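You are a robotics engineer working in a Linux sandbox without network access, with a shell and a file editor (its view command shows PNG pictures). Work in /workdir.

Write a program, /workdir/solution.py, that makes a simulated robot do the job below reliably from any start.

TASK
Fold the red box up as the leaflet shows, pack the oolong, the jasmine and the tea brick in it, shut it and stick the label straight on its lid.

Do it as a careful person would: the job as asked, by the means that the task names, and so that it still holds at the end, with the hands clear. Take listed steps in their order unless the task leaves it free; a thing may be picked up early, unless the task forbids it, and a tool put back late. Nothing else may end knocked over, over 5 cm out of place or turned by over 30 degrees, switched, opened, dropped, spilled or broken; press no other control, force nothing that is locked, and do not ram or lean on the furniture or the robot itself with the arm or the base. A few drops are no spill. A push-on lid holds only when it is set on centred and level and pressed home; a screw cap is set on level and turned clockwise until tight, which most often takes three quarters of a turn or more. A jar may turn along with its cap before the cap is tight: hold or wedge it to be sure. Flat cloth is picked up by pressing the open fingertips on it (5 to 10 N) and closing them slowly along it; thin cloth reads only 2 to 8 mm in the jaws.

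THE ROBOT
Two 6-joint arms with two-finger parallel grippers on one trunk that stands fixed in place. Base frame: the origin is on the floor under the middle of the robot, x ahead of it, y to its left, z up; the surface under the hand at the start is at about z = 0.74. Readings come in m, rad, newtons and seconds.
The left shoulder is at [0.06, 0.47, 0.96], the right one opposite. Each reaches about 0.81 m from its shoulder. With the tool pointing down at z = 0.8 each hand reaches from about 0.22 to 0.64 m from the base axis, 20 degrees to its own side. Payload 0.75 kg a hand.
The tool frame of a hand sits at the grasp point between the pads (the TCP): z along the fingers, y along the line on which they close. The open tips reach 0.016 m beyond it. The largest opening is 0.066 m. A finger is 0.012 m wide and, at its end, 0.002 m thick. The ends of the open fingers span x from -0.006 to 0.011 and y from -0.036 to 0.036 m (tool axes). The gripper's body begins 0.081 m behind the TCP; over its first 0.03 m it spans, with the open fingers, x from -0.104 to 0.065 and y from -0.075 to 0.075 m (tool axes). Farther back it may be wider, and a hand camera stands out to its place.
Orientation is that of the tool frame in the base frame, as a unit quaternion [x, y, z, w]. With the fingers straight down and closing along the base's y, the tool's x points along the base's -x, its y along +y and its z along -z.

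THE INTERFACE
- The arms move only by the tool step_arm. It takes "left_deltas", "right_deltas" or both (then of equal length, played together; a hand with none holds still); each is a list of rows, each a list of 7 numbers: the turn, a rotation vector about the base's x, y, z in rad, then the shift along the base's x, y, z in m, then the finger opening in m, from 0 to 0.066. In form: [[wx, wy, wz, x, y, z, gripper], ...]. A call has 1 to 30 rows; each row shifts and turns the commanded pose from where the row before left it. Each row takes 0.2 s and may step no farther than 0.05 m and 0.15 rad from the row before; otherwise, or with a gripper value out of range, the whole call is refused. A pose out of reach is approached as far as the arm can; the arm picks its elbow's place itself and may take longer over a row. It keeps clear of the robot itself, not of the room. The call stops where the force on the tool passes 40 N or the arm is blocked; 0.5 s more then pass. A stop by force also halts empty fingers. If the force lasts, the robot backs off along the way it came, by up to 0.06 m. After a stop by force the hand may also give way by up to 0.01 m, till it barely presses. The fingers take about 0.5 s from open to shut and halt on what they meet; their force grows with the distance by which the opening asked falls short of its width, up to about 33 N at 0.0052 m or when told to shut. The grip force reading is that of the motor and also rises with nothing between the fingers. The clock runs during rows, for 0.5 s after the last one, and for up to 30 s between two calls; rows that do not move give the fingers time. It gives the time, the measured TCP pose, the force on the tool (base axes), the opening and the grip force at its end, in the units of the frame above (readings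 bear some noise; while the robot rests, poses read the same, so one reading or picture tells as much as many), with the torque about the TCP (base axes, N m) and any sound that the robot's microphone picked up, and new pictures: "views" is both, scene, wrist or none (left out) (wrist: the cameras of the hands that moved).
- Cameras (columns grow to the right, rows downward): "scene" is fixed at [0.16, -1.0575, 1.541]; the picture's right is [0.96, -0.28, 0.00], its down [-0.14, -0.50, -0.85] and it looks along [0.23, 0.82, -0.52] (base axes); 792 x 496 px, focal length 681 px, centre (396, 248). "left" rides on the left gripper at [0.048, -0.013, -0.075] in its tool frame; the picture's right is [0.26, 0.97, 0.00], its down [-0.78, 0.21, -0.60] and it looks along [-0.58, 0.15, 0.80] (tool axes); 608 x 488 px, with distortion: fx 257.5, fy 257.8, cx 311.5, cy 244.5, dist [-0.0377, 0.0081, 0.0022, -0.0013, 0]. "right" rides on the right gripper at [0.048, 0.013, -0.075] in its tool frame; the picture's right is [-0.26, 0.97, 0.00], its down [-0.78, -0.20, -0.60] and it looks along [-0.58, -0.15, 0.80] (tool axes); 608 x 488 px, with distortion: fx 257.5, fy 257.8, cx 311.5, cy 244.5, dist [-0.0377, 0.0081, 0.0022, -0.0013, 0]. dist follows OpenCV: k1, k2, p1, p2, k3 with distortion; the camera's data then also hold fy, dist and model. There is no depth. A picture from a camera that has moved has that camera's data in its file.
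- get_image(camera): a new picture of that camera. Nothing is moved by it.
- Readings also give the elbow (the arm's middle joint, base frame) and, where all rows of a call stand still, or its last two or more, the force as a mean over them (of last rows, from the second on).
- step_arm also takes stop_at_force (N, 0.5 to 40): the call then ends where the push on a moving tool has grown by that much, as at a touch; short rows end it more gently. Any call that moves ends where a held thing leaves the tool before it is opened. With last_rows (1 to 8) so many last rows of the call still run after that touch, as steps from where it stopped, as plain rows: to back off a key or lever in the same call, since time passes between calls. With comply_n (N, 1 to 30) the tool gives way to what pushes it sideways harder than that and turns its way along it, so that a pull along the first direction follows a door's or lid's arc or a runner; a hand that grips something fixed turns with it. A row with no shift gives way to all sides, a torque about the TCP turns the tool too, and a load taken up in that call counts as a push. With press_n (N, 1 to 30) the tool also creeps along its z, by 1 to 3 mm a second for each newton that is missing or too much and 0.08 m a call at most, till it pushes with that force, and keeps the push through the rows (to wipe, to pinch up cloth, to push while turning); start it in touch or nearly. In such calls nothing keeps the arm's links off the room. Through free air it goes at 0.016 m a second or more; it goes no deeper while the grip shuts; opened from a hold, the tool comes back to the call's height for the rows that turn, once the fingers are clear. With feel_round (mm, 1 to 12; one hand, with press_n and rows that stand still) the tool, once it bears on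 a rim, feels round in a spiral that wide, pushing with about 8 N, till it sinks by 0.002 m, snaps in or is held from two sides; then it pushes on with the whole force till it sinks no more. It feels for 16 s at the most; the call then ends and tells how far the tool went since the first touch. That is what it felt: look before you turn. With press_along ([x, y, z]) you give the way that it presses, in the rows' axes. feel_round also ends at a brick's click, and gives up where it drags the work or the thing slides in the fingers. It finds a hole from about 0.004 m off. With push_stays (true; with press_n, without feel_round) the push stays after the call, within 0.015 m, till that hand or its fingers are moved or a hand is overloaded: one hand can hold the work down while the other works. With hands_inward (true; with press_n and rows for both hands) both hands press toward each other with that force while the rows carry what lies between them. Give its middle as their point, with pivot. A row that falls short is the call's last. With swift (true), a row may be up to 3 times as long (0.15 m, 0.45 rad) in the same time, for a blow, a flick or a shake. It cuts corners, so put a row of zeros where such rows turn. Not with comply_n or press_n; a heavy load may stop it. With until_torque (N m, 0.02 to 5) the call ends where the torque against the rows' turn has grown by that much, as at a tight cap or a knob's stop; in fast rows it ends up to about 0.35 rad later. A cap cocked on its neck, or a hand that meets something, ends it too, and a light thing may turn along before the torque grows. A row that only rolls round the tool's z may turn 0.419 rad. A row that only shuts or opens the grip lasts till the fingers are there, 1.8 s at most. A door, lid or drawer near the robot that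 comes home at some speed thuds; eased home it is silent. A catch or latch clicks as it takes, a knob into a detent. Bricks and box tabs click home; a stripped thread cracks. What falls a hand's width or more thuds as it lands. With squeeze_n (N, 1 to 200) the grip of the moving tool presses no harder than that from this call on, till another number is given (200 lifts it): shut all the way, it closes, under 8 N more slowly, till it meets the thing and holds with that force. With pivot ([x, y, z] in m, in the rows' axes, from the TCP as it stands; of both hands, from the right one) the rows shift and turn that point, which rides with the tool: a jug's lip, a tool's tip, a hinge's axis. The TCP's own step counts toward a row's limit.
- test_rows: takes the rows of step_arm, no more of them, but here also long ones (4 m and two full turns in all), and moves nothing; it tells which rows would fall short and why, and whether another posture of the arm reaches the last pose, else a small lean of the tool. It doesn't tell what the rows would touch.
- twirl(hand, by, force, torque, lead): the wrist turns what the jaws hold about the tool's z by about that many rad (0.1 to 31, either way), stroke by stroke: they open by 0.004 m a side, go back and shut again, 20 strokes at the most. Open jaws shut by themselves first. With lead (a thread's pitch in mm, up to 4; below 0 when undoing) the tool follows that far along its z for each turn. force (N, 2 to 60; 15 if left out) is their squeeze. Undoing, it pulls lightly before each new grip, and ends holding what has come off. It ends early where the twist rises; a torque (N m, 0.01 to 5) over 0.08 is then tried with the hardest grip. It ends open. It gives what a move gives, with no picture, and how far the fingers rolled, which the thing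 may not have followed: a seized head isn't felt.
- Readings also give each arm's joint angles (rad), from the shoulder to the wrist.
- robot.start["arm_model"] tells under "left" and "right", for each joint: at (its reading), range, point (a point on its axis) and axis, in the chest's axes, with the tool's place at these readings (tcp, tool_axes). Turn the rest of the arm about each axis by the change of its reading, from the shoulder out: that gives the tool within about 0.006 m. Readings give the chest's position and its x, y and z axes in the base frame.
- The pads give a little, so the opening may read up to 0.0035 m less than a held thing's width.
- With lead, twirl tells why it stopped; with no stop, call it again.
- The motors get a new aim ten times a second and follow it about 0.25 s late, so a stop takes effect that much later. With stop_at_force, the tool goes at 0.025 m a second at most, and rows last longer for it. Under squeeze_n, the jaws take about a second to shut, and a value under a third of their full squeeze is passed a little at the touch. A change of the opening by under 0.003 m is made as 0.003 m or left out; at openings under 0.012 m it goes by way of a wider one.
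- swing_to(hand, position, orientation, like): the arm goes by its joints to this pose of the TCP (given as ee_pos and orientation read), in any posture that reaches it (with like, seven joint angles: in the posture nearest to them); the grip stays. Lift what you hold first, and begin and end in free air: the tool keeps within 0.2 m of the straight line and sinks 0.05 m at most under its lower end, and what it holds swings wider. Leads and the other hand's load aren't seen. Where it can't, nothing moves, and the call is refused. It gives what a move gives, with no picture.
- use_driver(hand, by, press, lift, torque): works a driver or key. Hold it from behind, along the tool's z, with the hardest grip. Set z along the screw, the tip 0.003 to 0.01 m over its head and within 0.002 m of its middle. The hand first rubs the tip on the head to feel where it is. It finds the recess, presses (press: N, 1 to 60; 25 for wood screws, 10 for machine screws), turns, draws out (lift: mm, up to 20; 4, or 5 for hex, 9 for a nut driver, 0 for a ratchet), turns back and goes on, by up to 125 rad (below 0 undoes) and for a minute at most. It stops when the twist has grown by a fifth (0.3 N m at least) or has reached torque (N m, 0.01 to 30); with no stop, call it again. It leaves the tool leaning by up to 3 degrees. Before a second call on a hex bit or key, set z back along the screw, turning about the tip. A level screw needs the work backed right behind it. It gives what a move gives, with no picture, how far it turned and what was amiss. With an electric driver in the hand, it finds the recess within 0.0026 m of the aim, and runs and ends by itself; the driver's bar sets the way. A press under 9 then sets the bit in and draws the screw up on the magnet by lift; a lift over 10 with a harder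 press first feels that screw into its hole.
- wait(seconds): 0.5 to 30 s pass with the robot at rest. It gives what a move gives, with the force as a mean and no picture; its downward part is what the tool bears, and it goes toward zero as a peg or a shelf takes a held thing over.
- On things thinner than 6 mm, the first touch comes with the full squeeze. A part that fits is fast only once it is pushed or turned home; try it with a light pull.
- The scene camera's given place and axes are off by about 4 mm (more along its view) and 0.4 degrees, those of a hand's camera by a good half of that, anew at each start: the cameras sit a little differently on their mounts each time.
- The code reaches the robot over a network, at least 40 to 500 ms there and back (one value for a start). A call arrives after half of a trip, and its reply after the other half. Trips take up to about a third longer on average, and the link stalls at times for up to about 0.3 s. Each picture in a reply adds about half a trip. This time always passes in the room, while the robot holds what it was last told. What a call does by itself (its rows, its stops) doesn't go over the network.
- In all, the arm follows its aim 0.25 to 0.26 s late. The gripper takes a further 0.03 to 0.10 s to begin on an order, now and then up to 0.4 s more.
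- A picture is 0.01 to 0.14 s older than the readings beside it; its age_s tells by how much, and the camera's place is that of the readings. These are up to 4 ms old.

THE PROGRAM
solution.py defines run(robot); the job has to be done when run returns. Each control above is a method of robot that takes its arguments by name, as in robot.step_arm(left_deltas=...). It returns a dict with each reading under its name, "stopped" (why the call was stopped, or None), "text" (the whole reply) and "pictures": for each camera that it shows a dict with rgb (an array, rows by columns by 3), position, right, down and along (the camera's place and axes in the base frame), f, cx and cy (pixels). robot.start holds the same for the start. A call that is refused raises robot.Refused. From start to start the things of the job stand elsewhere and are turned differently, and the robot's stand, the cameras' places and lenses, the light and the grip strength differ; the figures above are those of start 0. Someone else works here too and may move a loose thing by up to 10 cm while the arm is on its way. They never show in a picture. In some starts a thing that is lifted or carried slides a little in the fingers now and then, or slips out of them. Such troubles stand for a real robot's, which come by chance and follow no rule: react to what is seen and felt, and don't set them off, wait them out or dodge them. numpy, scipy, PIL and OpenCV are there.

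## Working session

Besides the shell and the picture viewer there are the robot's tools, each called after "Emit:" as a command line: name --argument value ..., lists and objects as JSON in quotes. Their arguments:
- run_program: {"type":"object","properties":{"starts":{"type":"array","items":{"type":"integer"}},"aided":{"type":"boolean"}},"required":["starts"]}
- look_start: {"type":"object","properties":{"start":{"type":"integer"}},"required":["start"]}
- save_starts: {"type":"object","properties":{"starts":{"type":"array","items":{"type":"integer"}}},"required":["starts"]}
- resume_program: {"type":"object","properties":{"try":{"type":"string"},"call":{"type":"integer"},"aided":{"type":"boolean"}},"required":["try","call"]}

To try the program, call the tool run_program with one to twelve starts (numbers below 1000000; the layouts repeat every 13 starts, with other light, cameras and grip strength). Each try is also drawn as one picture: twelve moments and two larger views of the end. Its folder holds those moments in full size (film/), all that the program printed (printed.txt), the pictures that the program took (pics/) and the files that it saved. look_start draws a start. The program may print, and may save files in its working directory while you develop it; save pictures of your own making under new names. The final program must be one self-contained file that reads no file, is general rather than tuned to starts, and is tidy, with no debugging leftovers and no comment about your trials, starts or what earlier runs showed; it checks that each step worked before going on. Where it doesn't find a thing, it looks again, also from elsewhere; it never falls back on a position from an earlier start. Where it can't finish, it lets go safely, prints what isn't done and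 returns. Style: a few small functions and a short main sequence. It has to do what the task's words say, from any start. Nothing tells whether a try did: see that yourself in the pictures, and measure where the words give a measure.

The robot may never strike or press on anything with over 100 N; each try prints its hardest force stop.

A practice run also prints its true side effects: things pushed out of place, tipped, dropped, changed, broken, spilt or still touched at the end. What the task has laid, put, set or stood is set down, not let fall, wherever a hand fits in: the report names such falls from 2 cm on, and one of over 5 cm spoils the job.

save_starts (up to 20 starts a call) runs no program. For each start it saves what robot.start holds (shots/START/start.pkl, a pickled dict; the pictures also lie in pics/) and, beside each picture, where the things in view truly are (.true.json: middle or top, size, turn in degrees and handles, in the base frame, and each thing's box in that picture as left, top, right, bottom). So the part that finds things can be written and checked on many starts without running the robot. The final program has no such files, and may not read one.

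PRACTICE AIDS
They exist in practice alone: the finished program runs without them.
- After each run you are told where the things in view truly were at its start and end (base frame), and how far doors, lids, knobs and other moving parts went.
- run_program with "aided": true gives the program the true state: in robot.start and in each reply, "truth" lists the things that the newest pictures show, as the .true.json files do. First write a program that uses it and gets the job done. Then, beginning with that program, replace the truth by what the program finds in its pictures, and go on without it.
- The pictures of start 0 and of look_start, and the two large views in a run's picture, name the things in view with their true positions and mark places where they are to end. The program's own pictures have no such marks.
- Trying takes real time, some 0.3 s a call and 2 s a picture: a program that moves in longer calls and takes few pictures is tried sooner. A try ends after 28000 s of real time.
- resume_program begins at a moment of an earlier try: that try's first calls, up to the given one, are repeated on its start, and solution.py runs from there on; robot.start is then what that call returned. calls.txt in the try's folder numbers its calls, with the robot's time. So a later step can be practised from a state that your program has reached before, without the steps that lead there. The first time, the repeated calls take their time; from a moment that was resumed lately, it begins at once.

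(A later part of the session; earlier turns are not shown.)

Emit:
run_program --starts '[52,53,54,55,56,57,58,59,60,61,62,63]' --aided true

```text
start 52: the program ran to its end; ended at 1631 s after 812 calls; force stops 0; side effects: none; picture: runs/099_start52/film.png
truly, at the start (base frame, m): red box middle [0.391, -0.052, 0.741], turned -78.0 degrees; oolong middle [0.426, 0.23, 0.758], turned -20.0 degrees; red box inside top [0.395, -0.051, 0.743], turned -78.0 degrees; jasmine middle [0.458, 0.33, 0.758], turned -70.0 degrees; tea brick middle [0.56, 0.278, 0.751], turned -103.0 degrees; red box left inner wall middle [0.353, 0.12, 0.741], turned to 0.0 degrees (shut 90.0, open 0.0); red box left wall top middle [0.359, 0.093, 0.741], turned to -0.0 degrees (shut 90.0, open 0.0); red box left outer wall middle [0.365, 0.064, 0.741], turned to -0.0 degrees (shut 90.0, open 0.0); red box left back ear middle [0.441, 0.074, 0.741], turned to 0.0 degrees (shut 90.0, open 0.0); red box front wall middle [0.316, -0.068, 0.741], turned to 0.0 degrees (shut 90.0, open 0.0); red box left front ear middle [0.293, 0.041, 0.741], turned to -0.0 degrees (shut 90.0, open 0.0); red box left lid wing middle [0.519, 0.079, 0.741], turned to 0.0 degrees (shut 90.0, open 0.0); red box right front ear middle [0.341, -0.178, 0.741], turned to -0.0 degrees (shut 90.0, open 0.0); red box right outer wall middle [0.417, -0.168, 0.741], turned to -0.0 degrees (shut 90.0, open 0.0); red box back wall middle [0.466, -0.035, 0.741], turned to -0.0 degrees (shut 90.0, open 0.0); red box right wall top middle [0.423, -0.196, 0.741], turned to -0.0 degrees (shut 90.0, open 0.0)
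truly, at the end (base frame, m): red box middle [0.371, 0.029, 0.741], turned -81.0 degrees; oolong middle [0.359, -0.019, 0.761], turned -49.0 degrees; red box inside top [0.375, 0.029, 0.743], turned -81.0 degrees; jasmine middle [0.398, 0.022, 0.761], turned -118.0 degrees; tea brick middle [0.366, 0.072, 0.754], turned -170.0 degrees; label middle [0.614, -0.353, 0.815], turned -59.0 degrees; red box left lid wing middle [0.367, 0.108, 0.825], turned to 98.6 degrees (shut 90.0, open 0.0); red box right lid wing middle [0.391, -0.048, 0.825], turned to 98.9 degrees (shut 90.0, open 0.0); red box left wall top middle [0.357, 0.118, 0.792], turned to 93.4 degrees (shut 90.0, open 0.0); red box tuck flap middle [0.346, 0.025, 0.873], turned to 63.5 degrees (shut 90.0, open 0.0); red box right wall top middle [0.385, -0.06, 0.792], turned to 91.8 degrees (shut 90.0, open 0.0); red box left outer wall middle [0.356, 0.121, 0.767], turned to 89.5 degrees (shut 90.0, open 0.0); red box left inner wall middle [0.358, 0.114, 0.767], turned to 85.8 degrees (shut 90.0, open 0.0); red box right outer wall middle [0.386, -0.064, 0.767], turned to 89.4 degrees (shut 90.0, open 0.0); red box lid middle [0.394, 0.033, 0.834], turned to 32.5 degrees (shut 90.0, open 0.0); red box front wall middle [0.32, 0.021, 0.767], turned to 89.9 degrees (shut 90.0, open 0.0)
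truly, parts that move: red box left inner wall turns from 90 (shut) to 0 (open) degrees: 0 at the start, 0 to 135.6 on the way, 85.8 at the end; red box left wall top turns from 90 (shut) to 0 (open) degrees: -0 at the start, -0 to 95.4 on the way, 93.4 at the end; red box left outer wall turns from 90 (shut) to 0 (open) degrees: -0 at the start, -0.3 to 90.6 on the way, 89.5 at the end; red box left back ear turns from 90 (shut) to 0 (open) degrees: 0 at the start, -24.9 to 153.5 on the way, 89.4 at the end; red box front wall turns from 90 (shut) to 0 (open) degrees: 0 at the start, 0 to 140.6 on the way, 89.9 at the end; red box left front ear turns from 90 (shut) to 0 (open) degrees: -0 at the start, -21.5 to 152.1 on the way, 89.4 at the end; red box left lid wing turns from 90 (shut) to 0 (open) degrees: 0 at the start, 0 to 166.8 on the way, 98.6 at the end; red box right front ear turns from 90 (shut) to 0 (open) degrees: -0 at the start, -8.6 to 148.4 on the way, 89.4 at the end
809 GAVE UP Failed('the lid does not stay shut') ['persist:1286', 'shut_li

start 53: the program ran to its end; ended at 965 s after 523 calls; force stops 0; side effects: none; picture: runs/099_start53/film.png
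truly, at the start (base frame, m): red box middle [0.383, 0.007, 0.741], turned -121.0 degrees; oolong middle [0.57, 0.262, 0.758], turned 23.0 degrees; red box inside top [0.386, 0.005, 0.743], turned -121.0 degrees; jasmine middle [0.295, 0.227, 0.758], turned -103.0 degrees; tea brick middle [0.479, 0.314, 0.751], turned -87.0 degrees; label middle [0.41, -0.326, 0.815], turned -105.0 degrees; red box right front ear middle [0.26, -0.05, 0.741], turned to -0.0 degrees (shut 90.0, open 0.0); red box left front ear middle [0.376, 0.142, 0.741], turned to -0.0 degrees (shut 90.0, open 0.0); red box right outer wall middle [0.321, -0.095, 0.741], turned to -0.0 degrees (shut 90.0, open 0.0); red box right wall top middle [0.306, -0.12, 0.741], turned to -0.0 degrees (shut 90.0, open 0.0); red box right inner wall middle [0.291, -0.144, 0.741], turned to 0.0 degrees (shut 90.0, open 0.0); red box left inner wall middle [0.474, 0.157, 0.741], turned to 0.0 degrees (shut 90.0, open 0.0); red box left wall top middle [0.459, 0.133, 0.741], turned to -0.0 degrees (shut 90.0, open 0.0); red box right back ear middle [0.389, -0.128, 0.741], turned to 0.0 degrees (shut 90.0, open 0.0); red box front wall middle [0.317, 0.047, 0.741], turned to 0.0 degrees (shut 90.0, open 0.0); red box left outer wall middle [0.444, 0.109, 0.741], turned to -0.0 degrees (shut 90.0, open 0.0)
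truly, at the end (base frame, m): red box middle [0.328, 0.268, 0.742], turned 79.0 degrees; oolong middle [0.442, 0.469, 0.758], turned 13.0 degrees; red box inside top [0.324, 0.268, 0.743], turned 79.0 degrees; jasmine middle [0.317, 0.48, 0.758], turned -103.0 degrees; tea brick middle [0.545, 0.428, 0.751], turned -90.0 degrees; label middle [0.41, -0.326, 0.815], turned -105.0 degrees; red box tuck flap middle [0.246, 0.283, 0.911], turned to 0.4 degrees (shut 90.0, open 0.0); red box lid middle [0.255, 0.281, 0.84], turned to 10.0 degrees (shut 90.0, open 0.0); red box left lid wing middle [0.237, 0.183, 0.841], turned to 1.5 degrees (shut 90.0, open 0.0); red box right lid wing middle [0.274, 0.38, 0.84], turned to -1.1 degrees (shut 90.0, open 0.0); red box front wall middle [0.381, 0.257, 0.767], turned to 83.8 degrees (shut 90.0, open 0.0); red box left front ear middle [0.343, 0.176, 0.768], turned to 96.0 degrees (shut 90.0, open 0.0); red box left back ear middle [0.274, 0.186, 0.771], turned to 89.2 degrees (shut 90.0, open 0.0); red box back wall middle [0.269, 0.279, 0.766], turned to 72.3 degrees (shut 90.0, open 0.0); red box right front ear middle [0.376, 0.351, 0.768], turned to 87.6 degrees (shut 90.0, open 0.0); red box right back ear middle [0.308, 0.363, 0.771], turned to 88.7 degrees (shut 90.0, open 0.0)
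truly, parts that move: red box right front ear turns from 90 (shut) to 0 (open) degrees: -0 at the start, -8 to 158 on the way, 87.6 at the end; red box left front ear turns from 90 (shut) to 0 (open) degrees: -0 at the start, -21.1 to 162.6 on the way, 96 at the end; red box right outer wall turns from 90 (shut) to 0 (open) degrees: -0 at the start, -0.3 to 91.4 on the way, 46.1 at the end; red box right wall top turns from 90 (shut) to 0 (open) degrees: -0 at the start, -17.7 to 73.7 on the way, -4.4 at the end; red box right inner wall turns from 90 (shut) to 0 (open) degrees: 0 at the start, -22.7 to 60.6 on the way, -3.5 at the end; red box left inner wall turns from 90 (shut) to 0 (open) degrees: 0 at the start, 0 to 39.6 on the way, 15.6 at the end; red box left wall top turns from 90 (shut) to 0 (open) degrees: -0 at the start, -0 to 6.9 on the way, 0.4 at the end; red box right back ear turns from 90 (shut) to 0 (open) degrees: 0 at the start, -1.1 to 152.8 on the way, 88.7 at the end
520 GAVE UP Failed('the right hand cannot make the move from [ 99. 283. 87

start 54: the program ran to its end; ended at 1485 s after 805 calls; force stops 0; side effects: none; picture: runs/099_start54/film.png
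truly, at the start (base frame, m): red box middle [0.394, 0.049, 0.741], turned -100.0 degrees; oolong middle [0.266, 0.235, 0.758], turned 122.0 degrees; red box inside top [0.398, 0.048, 0.743], turned -100.0 degrees; jasmine middle [0.618, 0.382, 0.758], turned 112.0 degrees; tea brick middle [0.508, 0.286, 0.751], turned 75.0 degrees; label middle [0.549, -0.314, 0.815], turned -105.0 degrees; red box right outer wall middle [0.374, -0.069, 0.741], turned to -0.0 degrees (shut 90.0, open 0.0); red box right wall top middle [0.369, -0.097, 0.741], turned to -0.0 degrees (shut 90.0, open 0.0); red box right front ear middle [0.3, -0.049, 0.741], turned to -0.0 degrees (shut 90.0, open 0.0); red box right inner wall middle [0.364, -0.125, 0.741], turned to 0.0 degrees (shut 90.0, open 0.0); red box left front ear middle [0.338, 0.172, 0.741], turned to -0.0 degrees (shut 90.0, open 0.0); red box left inner wall middle [0.424, 0.222, 0.741], turned to 0.0 degrees (shut 90.0, open 0.0); red box left wall top middle [0.419, 0.194, 0.741], turned to -0.0 degrees (shut 90.0, open 0.0); red box left outer wall middle [0.414, 0.166, 0.741], turned to -0.0 degrees (shut 90.0, open 0.0); red box right back ear middle [0.449, -0.075, 0.741], turned to 0.0 degrees (shut 90.0, open 0.0); red box front wall middle [0.318, 0.062, 0.741], turned to 0.0 degrees (shut 90.0, open 0.0)
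truly, at the end (base frame, m): label middle [0.369, 0.012, 0.792], turned -97.0 degrees; red box left wall top middle [0.384, 0.121, 0.792], turned to 91.8 degrees (shut 90.0, open 0.0); red box right wall top middle [0.361, -0.058, 0.792], turned to 91.2 degrees (shut 90.0, open 0.0); red box left outer wall middle [0.384, 0.124, 0.767], turned to 89.4 degrees (shut 90.0, open 0.0); red box left lid wing middle [0.383, 0.11, 0.772], turned to 97.7 degrees (shut 90.0, open 0.0); red box left inner wall middle [0.383, 0.117, 0.768], turned to 87.4 degrees (shut 90.0, open 0.0); red box right outer wall middle [0.36, -0.062, 0.767], turned to 89.4 degrees (shut 90.0, open 0.0); red box right lid wing middle [0.363, -0.048, 0.772], turned to 97.1 degrees (shut 90.0, open 0.0); red box right inner wall middle [0.361, -0.055, 0.768], turned to 88.0 degrees (shut 90.0, open 0.0); red box lid middle [0.373, 0.031, 0.79], turned to 91.3 degrees (shut 90.0, open 0.0); red box front wall middle [0.321, 0.038, 0.767], turned to 89.3 degrees (shut 90.0, open 0.0); red box tuck flap middle [0.324, 0.037, 0.766], turned to 88.2 degrees (shut 90.0, open 0.0); red box back wall middle [0.423, 0.025, 0.767], turned to 91.2 degrees (shut 90.0, open 0.0); label feeder middle [0.607, -0.33, 0.777], turned -105.0 degrees
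truly, parts that move: red box right outer wall turns from 90 (shut) to 0 (open) degrees: -0 at the start, -0.3 to 90.6 on the way, 89.4 at the end; red box right wall top turns from 90 (shut) to 0 (open) degrees: -0 at the start, -1 to 95.4 on the way, 91.2 at the end; red box right front ear turns from 90 (shut) to 0 (open) degrees: -0 at the start, -9.2 to 157.4 on the way, 89.4 at the end; red box right inner wall turns from 90 (shut) to 0 (open) degrees: 0 at the start, 0 to 135.7 on the way, 88 at the end; red box left front ear turns from 90 (shut) to 0 (open) degrees: -0 at the start, -21.6 to 161.7 on the way, 89.4 at the end; red box left inner wall turns from 90 (shut) to 0 (open) degrees: 0 at the start, 0 to 137.6 on the way, 87.4 at the end; red box left wall top turns from 90 (shut) to 0 (open) degrees: -0 at the start, -0.2 to 95.3 on the way, 91.8 at the end; red box left outer wall turns from 90 (shut) to 0 (open) degrees: -0 at the start, -0.4 to 90.7 on the way, 89.4 at the end
802 DONE

start 55: the program ran to its end; ended at 1846 s after 1090 calls; force stops 1, the hardest at 40 N; side effects: none; picture: runs/099_start55/film.png
truly, at the start (base frame, m): red box middle [0.354, 0.047, 0.741], turned -114.0 degrees; oolong middle [0.264, 0.317, 0.758], turned 71.0 degrees; red box inside top [0.358, 0.045, 0.743], turned -114.0 degrees; jasmine middle [0.382, 0.312, 0.758], turned 47.0 degrees; tea brick middle [0.524, 0.263, 0.751], turned 8.0 degrees; label middle [0.46, -0.384, 0.815], turned -61.0 degrees; red box right outer wall middle [0.307, -0.062, 0.741], turned to -0.0 degrees (shut 90.0, open 0.0); red box right front ear middle [0.24, -0.026, 0.741], turned to -0.0 degrees (shut 90.0, open 0.0); red box right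 wall top middle [0.295, -0.089, 0.741], turned to -0.0 degrees (shut 90.0, open 0.0); red box right inner wall middle [0.284, -0.114, 0.741], turned to 0.0 degrees (shut 90.0, open 0.0); red box right back ear middle [0.379, -0.086, 0.741], turned to 0.0 degrees (shut 90.0, open 0.0); red box front wall middle [0.284, 0.078, 0.741], turned to 0.0 degrees (shut 90.0, open 0.0); red box back wall middle [0.425, 0.016, 0.741], turned to -0.0 degrees (shut 90.0, open 0.0); red box right lid wing middle [0.455, -0.107, 0.741], turned to 0.0 degrees (shut 90.0, open 0.0); red box left inner wall middle [0.425, 0.208, 0.741], turned to 0.0 degrees (shut 90.0, open 0.0); red box lid middle [0.494, -0.014, 0.741], turned to -0.0 degrees (shut 90.0, open 0.0)
truly, at the end (base frame, m): label middle [0.353, 0.015, 0.792], turned -94.0 degrees; red box left wall top middle [0.361, 0.126, 0.792], turned to 92.0 degrees (shut 90.0, open 0.0); red box right wall top middle [0.349, -0.054, 0.792], turned to 91.7 degrees (shut 90.0, open 0.0); red box left outer wall middle [0.362, 0.13, 0.767], turned to 89.4 degrees (shut 90.0, open 0.0); red box left lid wing middle [0.361, 0.115, 0.772], turned to 99.3 degrees (shut 90.0, open 0.0); red box left inner wall middle [0.361, 0.123, 0.768], turned to 87.2 degrees (shut 90.0, open 0.0); red box right outer wall middle [0.349, -0.057, 0.767], turned to 89.4 degrees (shut 90.0, open 0.0); red box right lid wing middle [0.35, -0.043, 0.772], turned to 97.3 degrees (shut 90.0, open 0.0); red box right inner wall middle [0.349, -0.05, 0.768], turned to 87.5 degrees (shut 90.0, open 0.0); red box lid middle [0.356, 0.036, 0.79], turned to 91.5 degrees (shut 90.0, open 0.0); red box front wall middle [0.304, 0.04, 0.767], turned to 89.3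 degrees (shut 90.0, open 0.0); red box tuck flap middle [0.307, 0.04, 0.766], turned to 88.0 degrees (shut 90.0, open 0.0); red box back wall middle [0.406, 0.033, 0.767], turned to 91.2 degrees (shut 90.0, open 0.0); label feeder middle [0.512, -0.355, 0.777], turned -61.0 degrees; leaflet middle [0.721, 0.059, 0.873], turned -95.0 degrees
truly, parts that move: red box right outer wall turns from 90 (shut) to 0 (open) degrees: -0 at the start, -0.3 to 90.6 on the way, 89.4 at the end; red box right front ear turns from 90 (shut) to 0 (open) degrees: -0 at the start, -9.7 to 159.4 on the way, 89.4 at the end; red box right wall top turns from 90 (shut) to 0 (open) degrees: -0 at the start, -0.9 to 95.5 on the way, 91.7 at the end; red box right inner wall turns from 90 (shut) to 0 (open) degrees: 0 at the start, 0 to 137.4 on the way, 87.5 at the end; red box right back ear turns from 90 (shut) to 0 (open) degrees: 0 at the start, -1.1 to 150.6 on the way, 89.4 at the end; red box front wall turns from 90 (shut) to 0 (open) degrees: 0 at the start, 0 to 144.2 on the way, 89.3 at the end; red box back wall turns from 90 (shut) to 0 (open) degrees: -0 at the start, -0.1 to 142.6 on the way, 91.2 at the end; red box right lid wing turns from 90 (shut) to 0 (open) degrees: 0 at the start, -0.1 to 163.5 on the way, 97.3 at the end
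1087 DONE

start 56: the program ran to its end; ended at 1632 s after 973 calls; force stops 0; side effects: none; picture: runs/099_start56/film.png
truly, at the start (base frame, m): red box middle [0.365, 0.028, 0.741], turned -94.0 degrees; oolong middle [0.645, 0.185, 0.758], turned -96.0 degrees; red box inside top [0.369, 0.027, 0.743], turned -94.0 degrees; jasmine middle [0.603, 0.337, 0.758], turned -38.0 degrees; tea brick middle [0.442, 0.259, 0.751], turned 72.0 degrees; label middle [0.486, -0.348, 0.815], turned -104.0 degrees; red box left inner wall middle [0.378, 0.203, 0.741], turned to 0.0 degrees (shut 90.0, open 0.0); red box left wall top middle [0.376, 0.175, 0.741], turned to -0.0 degrees (shut 90.0, open 0.0); red box left outer wall middle [0.374, 0.146, 0.741], turned to -0.0 degrees (shut 90.0, open 0.0); red box left front ear middle [0.298, 0.145, 0.741], turned to -0.0 degrees (shut 90.0, open 0.0); red box left back ear middle [0.449, 0.134, 0.741], turned to 0.0 degrees (shut 90.0, open 0.0); red box right front ear middle [0.28, -0.078, 0.741], turned to -0.0 degrees (shut 90.0, open 0.0); red box right outer wall middle [0.355, -0.091, 0.741], turned to -0.0 degrees (shut 90.0, open 0.0); red box right wall top middle [0.353, -0.12, 0.741], turned to 0.0 degrees (shut 90.0, open 0.0); red box right inner wall middle [0.351, -0.148, 0.741], turned to 0.0 degrees (shut 90.0, open 0.0); red box front wall middle [0.288, 0.034, 0.741], turned to 0.0 degrees (shut 90.0, open 0.0)
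truly, at the end (base frame, m): red box middle [0.362, -0.414, 0.741], turned -125.0 degrees; oolong middle [0.339, -0.4, 0.761], turned -158.0 degrees; jasmine middle [0.389, -0.406, 0.761], turned -112.0 degrees; tea brick middle [0.394, -0.361, 0.754], turned -34.0 degrees; label middle [0.486, -0.348, 0.815], turned -104.0 degrees; red box left wall top middle [0.414, -0.341, 0.792], turned to 92.5 degrees (shut 90.0, open 0.0); red box left lid wing middle [0.452, -0.36, 0.844], turned to 38.4 degrees (shut 90.0, open 0.0); red box left outer wall middle [0.416, -0.338, 0.767], turned to 89.4 degrees (shut 90.0, open 0.0); red box left inner wall middle [0.412, -0.344, 0.768], turned to 86.7 degrees (shut 90.0, open 0.0); red box front wall middle [0.32, -0.384, 0.767], turned to 89.7 degrees (shut 90.0, open 0.0); red box tuck flap middle [0.389, -0.434, 0.901], turned to 68.5 degrees (shut 90.0, open 0.0); red box lid middle [0.405, -0.445, 0.842], turned to -0.8 degrees (shut 90.0, open 0.0); red box back wall middle [0.404, -0.444, 0.767], turned to 89.5 degrees (shut 90.0, open 0.0); label feeder middle [0.545, -0.363, 0.777], turned -104.0 degrees; red box right lid wing middle [0.345, -0.499, 0.844], turned to 100.6 degrees (shut 90.0, open 0.0); red box right wall top middle [0.309, -0.488, 0.792], turned to 93.3 degrees (shut 90.0, open 0.0)
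truly, parts that move: red box left inner wall turns from 90 (shut) to 0 (open) degrees: 0 at the start, 0 to 137.2 on the way, 86.7 at the end; red box left wall top turns from 90 (shut) to 0 (open) degrees: -0 at the start, -0 to 95.3 on the way, 92.5 at the end; red box left outer wall turns from 90 (shut) to 0 (open) degrees: -0 at the start, -0.3 to 90.6 on the way, 89.4 at the end; red box left front ear turns from 90 (shut) to 0 (open) degrees: -0 at the start, -19.2 to 159.2 on the way, 89.4 at the end; red box left back ear turns from 90 (shut) to 0 (open) degrees: 0 at the start, -24.2 to 150.5 on the way, 89.4 at the end; red box right front ear turns from 90 (shut) to 0 (open) degrees: -0 at the start, -17.7 to 158.6 on the way, 89.4 at the end; red box right outer wall turns from 90 (shut) to 0 (open) degrees: -0 at the start, -0.3 to 90.6 on the way, 89.5 at the end; red box right wall top turns from 90 (shut) to 0 (open) degrees: 0 at the start, 0 to 95.6 on the way, 93.3 at the end
970 GAVE UP Failed('the lid does not bend') ['persist:1286', 'shut_lid:121

start 57: the program ran to its end; ended at 1749 s after 924 calls; force stops 0; side effects: none; picture: runs/099_start57/film.png
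truly, at the start (base frame, m): red box middle [0.554, -0.016, 0.741], turned 90.0 degrees; oolong middle [0.499, 0.287, 0.758], turned -98.0 degrees; red box inside top [0.55, -0.016, 0.743], turned 90.0 degrees; jasmine middle [0.47, 0.379, 0.758], turned -46.0 degrees; tea brick middle [0.354, 0.27, 0.751], turned 40.0 degrees; label middle [0.411, -0.364, 0.815], turned -83.0 degrees; red box left lid wing middle [0.401, -0.116, 0.741], turned to 0.0 degrees (shut 90.0, open 0.0); red box tuck flap middle [0.33, -0.015, 0.741], turned to -0.0 degrees (shut 90.0, open 0.0); red box lid middle [0.402, -0.016, 0.741], turned to -0.0 degrees (shut 90.0, open 0.0); red box right inner wall middle [0.555, 0.16, 0.741], turned to 0.0 degrees (shut 90.0, open 0.0); red box left back ear middle [0.478, -0.128, 0.741], turned to 0.0 degrees (shut 90.0, open 0.0); red box right back ear middle [0.479, 0.096, 0.741], turned to 0.0 degrees (shut 90.0, open 0.0); red box right wall top middle [0.555, 0.132, 0.741], turned to -0.0 degrees (shut 90.0, open 0.0); red box back wall middle [0.477, -0.016, 0.741], turned to -0.0 degrees (shut 90.0, open 0.0); red box right lid wing middle [0.401, 0.085, 0.741], turned to 0.0 degrees (shut 90.0, open 0.0); red box right outer wall middle [0.555, 0.103, 0.741], turned to -0.0 degrees (shut 90.0, open 0.0)
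truly, at the end (base frame, m): label middle [0.367, 0.012, 0.792], turned -95.0 degrees; red box left wall top middle [0.381, 0.12, 0.792], turned to 92.2 degrees (shut 90.0, open 0.0); red box right wall top middle [0.361, -0.059, 0.792], turned to 92.3 degrees (shut 90.0, open 0.0); red box left outer wall middle [0.381, 0.123, 0.767], turned to 89.5 degrees (shut 90.0, open 0.0); red box left lid wing middle [0.38, 0.109, 0.772], turned to 99.7 degrees (shut 90.0, open 0.0); red box left inner wall middle [0.38, 0.116, 0.768], turned to 87.0 degrees (shut 90.0, open 0.0); red box right outer wall middle [0.361, -0.063, 0.767], turned to 89.5 degrees (shut 90.0, open 0.0); red box right lid wing middle [0.363, -0.049, 0.772], turned to 95.6 degrees (shut 90.0, open 0.0); red box right inner wall middle [0.362, -0.055, 0.768], turned to 86.9 degrees (shut 90.0, open 0.0); red box lid middle [0.372, 0.03, 0.79], turned to 91.5 degrees (shut 90.0, open 0.0); red box front wall middle [0.319, 0.036, 0.767], turned to 89.3 degrees (shut 90.0, open 0.0); red box tuck flap middle [0.322, 0.035, 0.766], turned to 88.0 degrees (shut 90.0, open 0.0); red box back wall middle [0.422, 0.025, 0.767], turned to 91.2 degrees (shut 90.0, open 0.0); label feeder middle [0.47, -0.357, 0.777], turned -83.0 degrees
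truly, parts that move: red box left lid wing turns from 90 (shut) to 0 (open) degrees: 0 at the start, -1.5 to 169.3 on the way, 99.7 at the end; red box tuck flap turns from 90 (shut) to 0 (open) degrees: -0 at the start, -0 to 154.6 on the way, 88 at the end; red box lid turns from 90 (shut) to 0 (open) degrees: -0 at the start, -1.6 to 91.5 on the way, 91.5 at the end; red box right inner wall turns from 90 (shut) to 0 (open) degrees: 0 at the start, -0.1 to 135.3 on the way, 86.9 at the end; red box left back ear turns from 90 (shut) to 0 (open) degrees: 0 at the start, -25.1 to 156.7 on the way, 89.4 at the end; red box right back ear turns from 90 (shut) to 0 (open) degrees: 0 at the start, -1.2 to 146.2 on the way, 89.4 at the end; red box right wall top turns from 90 (shut) to 0 (open) degrees: -0 at the start, -1 to 95.3 on the way, 92.3 at the end; red box back wall turns from 90 (shut) to 0 (open) degrees: -0 at the start, -0 to 142.4 on the way, 91.2 at the end
921 DONE

start 58: the program ran to its end; ended at 1847 s after 994 calls; force stops 0; side effects: none; picture: runs/099_start58/film.png
truly, at the start (base frame, m): red box middle [0.486, 0.125, 0.741], turned 113.0 degrees; oolong middle [0.626, 0.215, 0.758], turned -151.0 degrees; red box inside top [0.483, 0.124, 0.743], turned 113.0 degrees; jasmine middle [0.415, 0.274, 0.761], turned -95.0 degrees; tea brick middle [0.704, 0.207, 0.751], turned -73.0 degrees; label middle [0.545, -0.382, 0.815], turned -57.0 degrees; red box right back ear middle [0.373, 0.2, 0.741], turned to 0.0 degrees (shut 90.0, open 0.0); red box left lid wing middle [0.384, -0.026, 0.741], turned to 0.0 degrees (shut 90.0, open 0.0); red box right lid wing middle [0.306, 0.159, 0.741], turned to 0.0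 degrees (shut 90.0, open 0.0); red box right outer wall middle [0.44, 0.235, 0.741], turned to -0.0 degrees (shut 90.0, open 0.0); red box right wall top middle [0.429, 0.262, 0.741], turned to 0.0 degrees (shut 90.0, open 0.0); red box left back ear middle [0.46, -0.007, 0.741], turned to 0.0 degrees (shut 90.0, open 0.0); red box right inner wall middle [0.418, 0.288, 0.741], turned to 0.0 degrees (shut 90.0, open 0.0); red box back wall middle [0.415, 0.096, 0.741], turned to -0.0 degrees (shut 90.0, open 0.0); red box lid middle [0.346, 0.067, 0.741], turned to -0.0 degrees (shut 90.0, open 0.0); red box left inner wall middle [0.554, -0.037, 0.741], turned to 0.0 degrees (shut 90.0, open 0.0)
truly, at the end (base frame, m): label middle [0.35, 0.017, 0.792], turned -89.0 degrees; red box right wall top middle [0.352, -0.054, 0.792], turned to 91.7 degrees (shut 90.0, open 0.0); red box left wall top middle [0.349, 0.127, 0.792], turned to 92.1 degrees (shut 90.0, open 0.0); red box right outer wall middle [0.352, -0.057, 0.767], turned to 89.4 degrees (shut 90.0, open 0.0); red box right lid wing middle [0.352, -0.043, 0.772], turned to 97.9 degrees (shut 90.0, open 0.0); red box right inner wall middle [0.352, -0.05, 0.768], turned to 87.5 degrees (shut 90.0, open 0.0); red box left outer wall middle [0.349, 0.13, 0.767], turned to 89.5 degrees (shut 90.0, open 0.0); red box left lid wing middle [0.349, 0.116, 0.772], turned to 98.4 degrees (shut 90.0, open 0.0); red box left inner wall middle [0.349, 0.123, 0.768], turned to 87.1 degrees (shut 90.0, open 0.0); red box lid middle [0.351, 0.037, 0.79], turned to 91.3 degrees (shut 90.0, open 0.0); red box tuck flap middle [0.302, 0.036, 0.766], turned to 88.2 degrees (shut 90.0, open 0.0); red box front wall middle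 [0.299, 0.036, 0.767], turned to 89.3 degrees (shut 90.0, open 0.0); red box back wall middle [0.401, 0.038, 0.767], turned to 91.2 degrees (shut 90.0, open 0.0); label feeder middle [0.596, -0.349, 0.777], turned -57.0 degrees
truly, parts that move: red box right back ear turns from 90 (shut) to 0 (open) degrees: 0 at the start, -1.2 to 152.8 on the way, 89.4 at the end; red box left lid wing turns from 90 (shut) to 0 (open) degrees: 0 at the start, -1 to 166.7 on the way, 98.4 at the end; red box right lid wing turns from 90 (shut) to 0 (open) degrees: 0 at the start, -0.5 to 164.9 on the way, 97.9 at the end; red box right outer wall turns from 90 (shut) to 0 (open) degrees: -0 at the start, -0.3 to 90.5 on the way, 89.4 at the end; red box right wall top turns from 90 (shut) to 0 (open) degrees: 0 at the start, -0.9 to 95.4 on the way, 91.7 at the end; red box left back ear turns from 90 (shut) to 0 (open) degrees: 0 at the start, -23.2 to 153.9 on the way, 89.4 at the end; red box right inner wall turns from 90 (shut) to 0 (open) degrees: 0 at the start, 0 to 138.3 on the way, 87.5 at the end; red box back wall turns from 90 (shut) to 0 (open) degrees: -0 at the start, -0.1 to 142.3 on the way, 91.2 at the end
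991 DONE

start 59: the program ran to its end; ended at 1340 s after 813 calls; force stops 0; side effects: none; picture: runs/099_start59/film.png
truly, at the start (base frame, m): red box middle [0.358, -0.025, 0.741], turned -88.0 degrees; oolong middle [0.382, 0.275, 0.758], turned -54.0 degrees; red box inside top [0.362, -0.025, 0.743], turned -88.0 degrees; jasmine middle [0.301, 0.354, 0.758], turned 36.0 degrees; tea brick middle [0.54, 0.345, 0.751], turned 130.0 degrees; label middle [0.579, -0.317, 0.815], turned -82.0 degrees; red box right outer wall middle [0.363, -0.144, 0.741], turned to -0.0 degrees (shut 90.0, open 0.0); red box right front ear middle [0.287, -0.141, 0.741], turned to -0.0 degrees (shut 90.0, open 0.0); red box right wall top middle [0.364, -0.173, 0.741], turned to -0.0 degrees (shut 90.0, open 0.0); red box front wall middle [0.281, -0.029, 0.741], turned to 0.0 degrees (shut 90.0, open 0.0); red box right inner wall middle [0.365, -0.201, 0.741], turned to 0.0 degrees (shut 90.0, open 0.0); red box right back ear middle [0.438, -0.134, 0.741], turned to 0.0 degrees (shut 90.0, open 0.0); red box back wall middle [0.435, -0.022, 0.741], turned to -0.0 degrees (shut 90.0, open 0.0); red box right lid wing middle [0.515, -0.119, 0.741], turned to 0.0 degrees (shut 90.0, open 0.0); red box lid middle [0.51, -0.019, 0.741], turned to -0.0 degrees (shut 90.0, open 0.0); red box left front ear middle [0.278, 0.084, 0.741], turned to -0.0 degrees (shut 90.0, open 0.0)
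truly, at the end (base frame, m): red box middle [0.358, 0.115, 0.741], turned -87.0 degrees; oolong middle [0.353, 0.066, 0.761], turned -113.0 degrees; red box inside top [0.362, 0.115, 0.743], turned -87.0 degrees; jasmine middle [0.385, 0.112, 0.761], turned -39.0 degrees; tea brick middle [0.356, 0.158, 0.754], turned 4.0 degrees; label middle [0.579, -0.317, 0.815], turned -82.0 degrees; red box right lid wing middle [0.397, 0.034, 0.844], turned to 85.5 degrees (shut 90.0, open 0.0); red box right wall top middle [0.363, 0.025, 0.792], turned to 91.6 degrees (shut 90.0, open 0.0); red box lid middle [0.41, 0.118, 0.842], turned to -1.0 degrees (shut 90.0, open 0.0); red box right outer wall middle [0.364, 0.022, 0.767], turned to 89.4 degrees (shut 90.0, open 0.0); red box tuck flap middle [0.391, 0.117, 0.901], turned to 67.1 degrees (shut 90.0, open 0.0); red box back wall middle [0.409, 0.118, 0.767], turned to 90.1 degrees (shut 90.0, open 0.0); red box front wall middle [0.307, 0.112, 0.767], turned to 89.7 degrees (shut 90.0, open 0.0); red box left lid wing middle [0.387, 0.2, 0.844], turned to 88.1 degrees (shut 90.0, open 0.0); red box left wall top middle [0.353, 0.205, 0.792], turned to 92.1 degrees (shut 90.0, open 0.0); red box left inner wall middle [0.353, 0.202, 0.768], turned to 87.1 degrees (shut 90.0, open 0.0)
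truly, parts that move: red box right outer wall turns from 90 (shut) to 0 (open) degrees: -0 at the start, -0.3 to 90.6 on the way, 89.4 at the end; red box right front ear turns from 90 (shut) to 0 (open) degrees: -0 at the start, -11.2 to 151.1 on the way, 89.4 at the end; red box right wall top turns from 90 (shut) to 0 (open) degrees: -0 at the start, -0 to 95.5 on the way, 91.6 at the end; red box front wall turns from 90 (shut) to 0 (open) degrees: 0 at the start, 0 to 141.3 on the way, 89.7 at the end; red box right inner wall turns from 90 (shut) to 0 (open) degrees: 0 at the start, 0 to 135.7 on the way, 87.6 at the end; red box right back ear turns from 90 (shut) to 0 (open) degrees: 0 at the start, -1.3 to 142 on the way, 89.4 at the end; red box back wall turns from 90 (shut) to 0 (open) degrees: -0 at the start, -0 to 141.9 on the way, 90.1 at the end; red box right lid wing turns from 90 (shut) to 0 (open) degrees: 0 at the start, -0.4 to 145.7 on the way, 85.5 at the end
810 GAVE UP Failed('the right hand cannot reach [435.   7. 872.]') ['_snap

start 60: the program ran to its end; ended at 1658 s after 880 calls; force stops 0; side effects: none; picture: runs/099_start60/film.png
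truly, at the start (base frame, m): red box middle [0.363, -0.003, 0.741], turned -110.0 degrees; oolong middle [0.508, 0.218, 0.758], turned 58.0 degrees; red box inside top [0.366, -0.004, 0.743], turned -110.0 degrees; jasmine middle [0.321, 0.251, 0.758], turned -99.0 degrees; tea brick middle [0.6, 0.332, 0.751], turned -95.0 degrees; label middle [0.375, -0.329, 0.815], turned -101.0 degrees; red box right outer wall middle [0.321, -0.114, 0.741], turned to -0.0 degrees (shut 90.0, open 0.0); red box right wall top middle [0.311, -0.141, 0.741], turned to -0.0 degrees (shut 90.0, open 0.0); red box right back ear middle [0.394, -0.134, 0.741], turned to 0.0 degrees (shut 90.0, open 0.0); red box right front ear middle [0.253, -0.081, 0.741], turned to -0.0 degrees (shut 90.0, open 0.0); red box right inner wall middle [0.301, -0.167, 0.741], turned to 0.0 degrees (shut 90.0, open 0.0); red box back wall middle [0.435, -0.03, 0.741], turned to -0.0 degrees (shut 90.0, open 0.0); red box front wall middle [0.291, 0.024, 0.741], turned to 0.0 degrees (shut 90.0, open 0.0); red box right lid wing middle [0.471, -0.15, 0.741], turned to 0.0 degrees (shut 90.0, open 0.0); red box left inner wall middle [0.424, 0.162, 0.741], turned to 0.0 degrees (shut 90.0, open 0.0); red box lid middle [0.506, -0.056, 0.741], turned to -0.0 degrees (shut 90.0, open 0.0)
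truly, at the end (base frame, m): label middle [0.373, 0.035, 0.792], turned -95.0 degrees; red box left wall top middle [0.383, 0.146, 0.792], turned to 91.9 degrees (shut 90.0, open 0.0); red box right wall top middle [0.368, -0.034, 0.792], turned to 91.3 degrees (shut 90.0, open 0.0); red box left outer wall middle [0.383, 0.149, 0.767], turned to 89.4 degrees (shut 90.0, open 0.0); red box left lid wing middle [0.382, 0.135, 0.772], turned to 97.8 degrees (shut 90.0, open 0.0); red box left inner wall middle [0.383, 0.142, 0.768], turned to 87.3 degrees (shut 90.0, open 0.0); red box right outer wall middle [0.367, -0.037, 0.767], turned to 89.4 degrees (shut 90.0, open 0.0); red box right lid wing middle [0.369, -0.023, 0.772], turned to 99.2 degrees (shut 90.0, open 0.0); red box right inner wall middle [0.368, -0.03, 0.768], turned to 87.9 degrees (shut 90.0, open 0.0); red box lid middle [0.376, 0.056, 0.79], turned to 91.4 degrees (shut 90.0, open 0.0); red box front wall middle [0.324, 0.06, 0.767], turned to 89.3 degrees (shut 90.0, open 0.0); red box tuck flap middle [0.327, 0.06, 0.766], turned to 88.1 degrees (shut 90.0, open 0.0); red box back wall middle [0.426, 0.052, 0.767], turned to 91.2 degrees (shut 90.0, open 0.0); label feeder middle [0.434, -0.341, 0.777], turned -101.0 degrees
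truly, parts that move: red box right outer wall turns from 90 (shut) to 0 (open) degrees: -0 at the start, -0.3 to 90.6 on the way, 89.4 at the end; red box right wall top turns from 90 (shut) to 0 (open) degrees: -0 at the start, -0.1 to 95.3 on the way, 91.3 at the end; red box right back ear turns from 90 (shut) to 0 (open) degrees: 0 at the start, -1.2 to 158.7 on the way, 89.4 at the end; red box right front ear turns from 90 (shut) to 0 (open) degrees: -0 at the start, -18 to 149.9 on the way, 89.4 at the end; red box right inner wall turns from 90 (shut) to 0 (open) degrees: 0 at the start, 0 to 133.5 on the way, 87.9 at the end; red box back wall turns from 90 (shut) to 0 (open) degrees: -0 at the start, -0 to 141.5 on the way, 91.2 at the end; red box front wall turns from 90 (shut) to 0 (open) degrees: 0 at the start, 0 to 142.6 on the way, 89.3 at the end; red box right lid wing turns from 90 (shut) to 0 (open) degrees: 0 at the start, -0.5 to 166.7 on the way, 99.2 at the end
877 DONE

start 61: the program ran to its end; ended at 1248 s after 750 calls; force stops 0; side effects: none; picture: runs/099_start61/film.png
truly, at the start (base frame, m): red box middle [0.361, 0.004, 0.741], turned -82.0 degrees; oolong middle [0.596, 0.235, 0.758], turned 51.0 degrees; red box inside top [0.365, 0.005, 0.743], turned -82.0 degrees; jasmine middle [0.428, 0.216, 0.758], turned -179.0 degrees; tea brick middle [0.387, 0.296, 0.751], turned -46.0 degrees; label middle [0.458, -0.344, 0.815], turned -102.0 degrees; red box left inner wall middle [0.337, 0.179, 0.741], turned to 0.0 degrees (shut 90.0, open 0.0); red box right outer wall middle [0.376, -0.114, 0.741], turned to -0.0 degrees (shut 90.0, open 0.0); red box right front ear middle [0.3, -0.117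, 0.741], turned to -0.0 degrees (shut 90.0, open 0.0); red box right wall top middle [0.38, -0.142, 0.741], turned to -0.0 degrees (shut 90.0, open 0.0); red box left wall top middle [0.341, 0.151, 0.741], turned to 0.0 degrees (shut 90.0, open 0.0); red box right inner wall middle [0.384, -0.17, 0.741], turned to 0.0 degrees (shut 90.0, open 0.0); red box left outer wall middle [0.345, 0.122, 0.741], turned to -0.0 degrees (shut 90.0, open 0.0); red box front wall middle [0.285, -0.006, 0.741], turned to 0.0 degrees (shut 90.0, open 0.0); red box left back ear middle [0.421, 0.126, 0.741], turned to 0.0 degrees (shut 90.0, open 0.0); red box right back ear middle [0.45, -0.097, 0.741], turned to 0.0 degrees (shut 90.0, open 0.0)
truly, at the end (base frame, m): label middle [0.379, 0.01, 0.792], turned -99.0 degrees; red box right wall top middle [0.37, -0.058, 0.792], turned to 91.8 degrees (shut 90.0, open 0.0); red box left wall top middle [0.396, 0.121, 0.792], turned to 91.6 degrees (shut 90.0, open 0.0); red box left outer wall middle [0.396, 0.124, 0.767], turned to 89.4 degrees (shut 90.0, open 0.0); red box right outer wall middle [0.37, -0.061, 0.767], turned to 89.4 degrees (shut 90.0, open 0.0); red box left lid wing middle [0.395, 0.11, 0.772], turned to 99.4 degrees (shut 90.0, open 0.0); red box right lid wing middle [0.372, -0.047, 0.772], turned to 97.5 degrees (shut 90.0, open 0.0); red box left inner wall middle [0.395, 0.117, 0.768], turned to 87.6 degrees (shut 90.0, open 0.0); red box right inner wall middle [0.371, -0.054, 0.768], turned to 87.4 degrees (shut 90.0, open 0.0); red box lid middle [0.383, 0.031, 0.79], turned to 91.1 degrees (shut 90.0, open 0.0); red box front wall middle [0.332, 0.039, 0.767], turned to 89.3 degrees (shut 90.0,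 open 0.0); red box tuck flap middle [0.335, 0.038, 0.766], turned to 88.4 degrees (shut 90.0, open 0.0); red box back wall middle [0.433, 0.024, 0.767], turned to 91.2 degrees (shut 90.0, open 0.0); label feeder middle [0.517, -0.356, 0.777], turned -102.0 degrees
truly, parts that move: red box left inner wall turns from 90 (shut) to 0 (open) degrees: 0 at the start, 0 to 136.4 on the way, 87.6 at the end; red box right outer wall turns from 90 (shut) to 0 (open) degrees: -0 at the start, -0.3 to 90.5 on the way, 89.4 at the end; red box right front ear turns from 90 (shut) to 0 (open) degrees: -0 at the start, -9.5 to 156.4 on the way, 89.4 at the end; red box right wall top turns from 90 (shut) to 0 (open) degrees: -0 at the start, -0.6 to 95.8 on the way, 91.8 at the end; red box left wall top turns from 90 (shut) to 0 (open) degrees: 0 at the start, 0 to 95.3 on the way, 91.6 at the end; red box right inner wall turns from 90 (shut) to 0 (open) degrees: 0 at the start, 0 to 138.8 on the way, 87.4 at the end; red box left outer wall turns from 90 (shut) to 0 (open) degrees: -0 at the start, -0.3 to 90.7 on the way, 89.4 at the end; red box front wall turns from 90 (shut) to 0 (open) degrees: 0 at the start, 0 to 144.1 on the way, 89.3 at the end
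747 DONE

start 62: the program ran to its end; ended at 2068 s after 1173 calls; force stops 0; side effects: none; picture: runs/099_start62/film.png
truly, at the start (base frame, m): red box middle [0.317, 0.039, 0.741], turned -82.0 degrees; oolong middle [0.376, 0.299, 0.758], turned -39.0 degrees; red box inside top [0.321, 0.039, 0.743], turned -82.0 degrees; jasmine middle [0.383, 0.223, 0.758], turned -168.0 degrees; tea brick middle [0.476, 0.272, 0.751], turned -153.0 degrees; label middle [0.469, -0.386, 0.815], turned -66.0 degrees; red box right front ear middle [0.258, -0.083, 0.741], turned to -0.0 degrees (shut 90.0, open 0.0); red box right outer wall middle [0.334, -0.079, 0.741], turned to -0.0 degrees (shut 90.0, open 0.0); red box right wall top middle [0.338, -0.108, 0.741], turned to -0.0 degrees (shut 90.0, open 0.0); red box front wall middle [0.241, 0.028, 0.741], turned to 0.0 degrees (shut 90.0, open 0.0); red box right inner wall middle [0.341, -0.136, 0.741], turned to 0.0 degrees (shut 90.0, open 0.0); red box right back ear middle [0.408, -0.062, 0.741], turned to 0.0 degrees (shut 90.0, open 0.0); red box back wall middle [0.394, 0.049, 0.741], turned to -0.0 degrees (shut 90.0, open 0.0); red box left inner wall middle [0.293, 0.213, 0.741], turned to 0.0 degrees (shut 90.0, open 0.0); red box left back ear middle [0.377, 0.16, 0.741], turned to 0.0 degrees (shut 90.0, open 0.0); red box left wall top middle [0.297, 0.185, 0.741], turned to -0.0 degrees (shut 90.0, open 0.0)
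truly, at the end (base frame, m): red box middle [0.363, 0.035, 0.741], turned -95.0 degrees; tea brick middle [0.374, 0.078, 0.754], turned 175.0 degrees; label middle [0.469, -0.386, 0.815], turned -66.0 degrees; label feeder middle [0.524, -0.362, 0.777], turned -66.0 degrees; red box left wall top middle [0.372, 0.125, 0.792], turned to 93.2 degrees (shut 90.0, open 0.0); red box left outer wall middle [0.372, 0.129, 0.767], turned to 89.5 degrees (shut 90.0, open 0.0); red box tuck flap middle [0.414, 0.031, 0.914], turned to -0.0 degrees (shut 90.0, open 0.0); red box right outer wall middle [0.355, -0.058, 0.767], turned to 89.4 degrees (shut 90.0, open 0.0); red box front wall middle [0.312, 0.04, 0.767], turned to 89.8 degrees (shut 90.0, open 0.0)
truly, parts that move: red box right front ear turns from 90 (shut) to 0 (open) degrees: -0 at the start, -20.7 to 144.2 on the way, 89.4 at the end; red box right outer wall turns from 90 (shut) to 0 (open) degrees: -0 at the start, -0.3 to 90.6 on the way, 89.4 at the end; red box right wall top turns from 90 (shut) to 0 (open) degrees: -0 at the start, -0.7 to 95.3 on the way, 92.3 at the end; red box front wall turns from 90 (shut) to 0 (open) degrees: 0 at the start, 0 to 143.8 on the way, 89.8 at the end; red box right inner wall turns from 90 (shut) to 0 (open) degrees: 0 at the start, 0 to 136.1 on the way, 86.9 at the end; red box right back ear turns from 90 (shut) to 0 (open) degrees: 0 at the start, -14.4 to 150.5 on the way, 89.4 at the end; red box back wall turns from 90 (shut) to 0 (open) degrees: -0 at the start, -0 to 142.8 on the way, 90.2 at the end; red box left inner wall turns from 90 (shut) to 0 (open) degrees: 0 at the start, 0 to 137.4 on the way, 86 at the end
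1170 GAVE UP Failed('the tea brick cannot be put aside') ['persist:1286', '

start 63: the program ran to its end; ended at 1472 s after 849 calls; force stops 1, the hardest at 40 N; side effects: none; picture: runs/099_start63/film.png
truly, at the start (base frame, m): red box middle [0.38, -0.067, 0.741], turned 26.0 degrees; oolong middle [0.306, 0.324, 0.758], turned 20.0 degrees; red box inside top [0.379, -0.064, 0.743], turned 26.0 degrees; jasmine middle [0.475, 0.331, 0.758], turned 146.0 degrees; tea brick middle [0.558, 0.226, 0.751], turned -18.0 degrees; label middle [0.585, -0.353, 0.815], turned -51.0 degrees; red box left front ear middle [0.314, -0.185, 0.741], turned to -0.0 degrees (shut 90.0, open 0.0); red box left outer wall middle [0.274, -0.12, 0.741], turned to -0.0 degrees (shut 90.0, open 0.0); red box left wall top middle [0.248, -0.133, 0.741], turned to -0.0 degrees (shut 90.0, open 0.0); red box tuck flap middle [0.281, 0.133, 0.741], turned to -0.0 degrees (shut 90.0, open 0.0); red box front wall middle [0.415, -0.136, 0.741], turned to 0.0 degrees (shut 90.0, open 0.0); red box left inner wall middle [0.223, -0.146, 0.741], turned to -0.0 degrees (shut 90.0, open 0.0); red box lid middle [0.312, 0.069, 0.741], turned to -0.0 degrees (shut 90.0, open 0.0); red box right lid wing middle [0.402, 0.115, 0.741], turned to 0.0 degrees (shut 90.0, open 0.0); red box left back ear middle [0.246, -0.05, 0.741], turned to 0.0 degrees (shut 90.0, open 0.0); red box back wall middle [0.346, 0.002, 0.741], turned to -0.0 degrees (shut 90.0, open 0.0)
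truly, at the end (base frame, m): label middle [0.366, -0.003, 0.792], turned -90.0 degrees; red box right wall top middle [0.366, -0.073, 0.792], turned to 91.9 degrees (shut 90.0, open 0.0); red box left wall top middle [0.367, 0.107, 0.792], turned to 92.7 degrees (shut 90.0, open 0.0); red box right outer wall middle [0.366, -0.077, 0.767], turned to 89.4 degrees (shut 90.0, open 0.0); red box right lid wing middle [0.366, -0.063, 0.772], turned to 98.5 degrees (shut 90.0, open 0.0); red box right inner wall middle [0.366, -0.07, 0.768], turned to 87.3 degrees (shut 90.0, open 0.0); red box left outer wall middle [0.367, 0.11, 0.767], turned to 89.5 degrees (shut 90.0, open 0.0); red box left inner wall middle [0.367, 0.103, 0.767], turned to 86.5 degrees (shut 90.0, open 0.0); red box left lid wing middle [0.367, 0.096, 0.772], turned to 98.5 degrees (shut 90.0, open 0.0); red box lid middle [0.367, 0.017, 0.79], turned to 91.3 degrees (shut 90.0, open 0.0); red box front wall middle [0.315, 0.017, 0.767], turned to 89.3 degrees (shut 90.0, open 0.0); red box tuck flap middle [0.318, 0.017, 0.766], turned to 88.2 degrees (shut 90.0, open 0.0); red box back wall middle [0.417, 0.016, 0.767], turned to 91.2 degrees (shut 90.0, open 0.0); label feeder middle [0.632, -0.315, 0.777], turned -51.0 degrees
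truly, parts that move: red box left front ear turns from 90 (shut) to 0 (open) degrees: -0 at the start, -22.9 to 159.7 on the way, 89.4 at the end; red box left outer wall turns from 90 (shut) to 0 (open) degrees: -0 at the start, -0.3 to 90.7 on the way, 89.5 at the end; red box left wall top turns from 90 (shut) to 0 (open) degrees: -0 at the start, -0 to 95.6 on the way, 92.7 at the end; red box tuck flap turns from 90 (shut) to 0 (open) degrees: -0 at the start, -0 to 138.8 on the way, 88.2 at the end; red box front wall turns from 90 (shut) to 0 (open) degrees: 0 at the start, 0 to 144 on the way, 89.3 at the end; red box left inner wall turns from 90 (shut) to 0 (open) degrees: -0 at the start, -0 to 135.3 on the way, 86.5 at the end; red box lid turns from 90 (shut) to 0 (open) degrees: -0 at the start, -1.8 to 91.5 on the way, 91.3 at the end; red box right lid wing turns from 90 (shut) to 0 (open) degrees: 0 at the start, 0 to 165.4 on the way, 98.5 at the end
846 DONE
```

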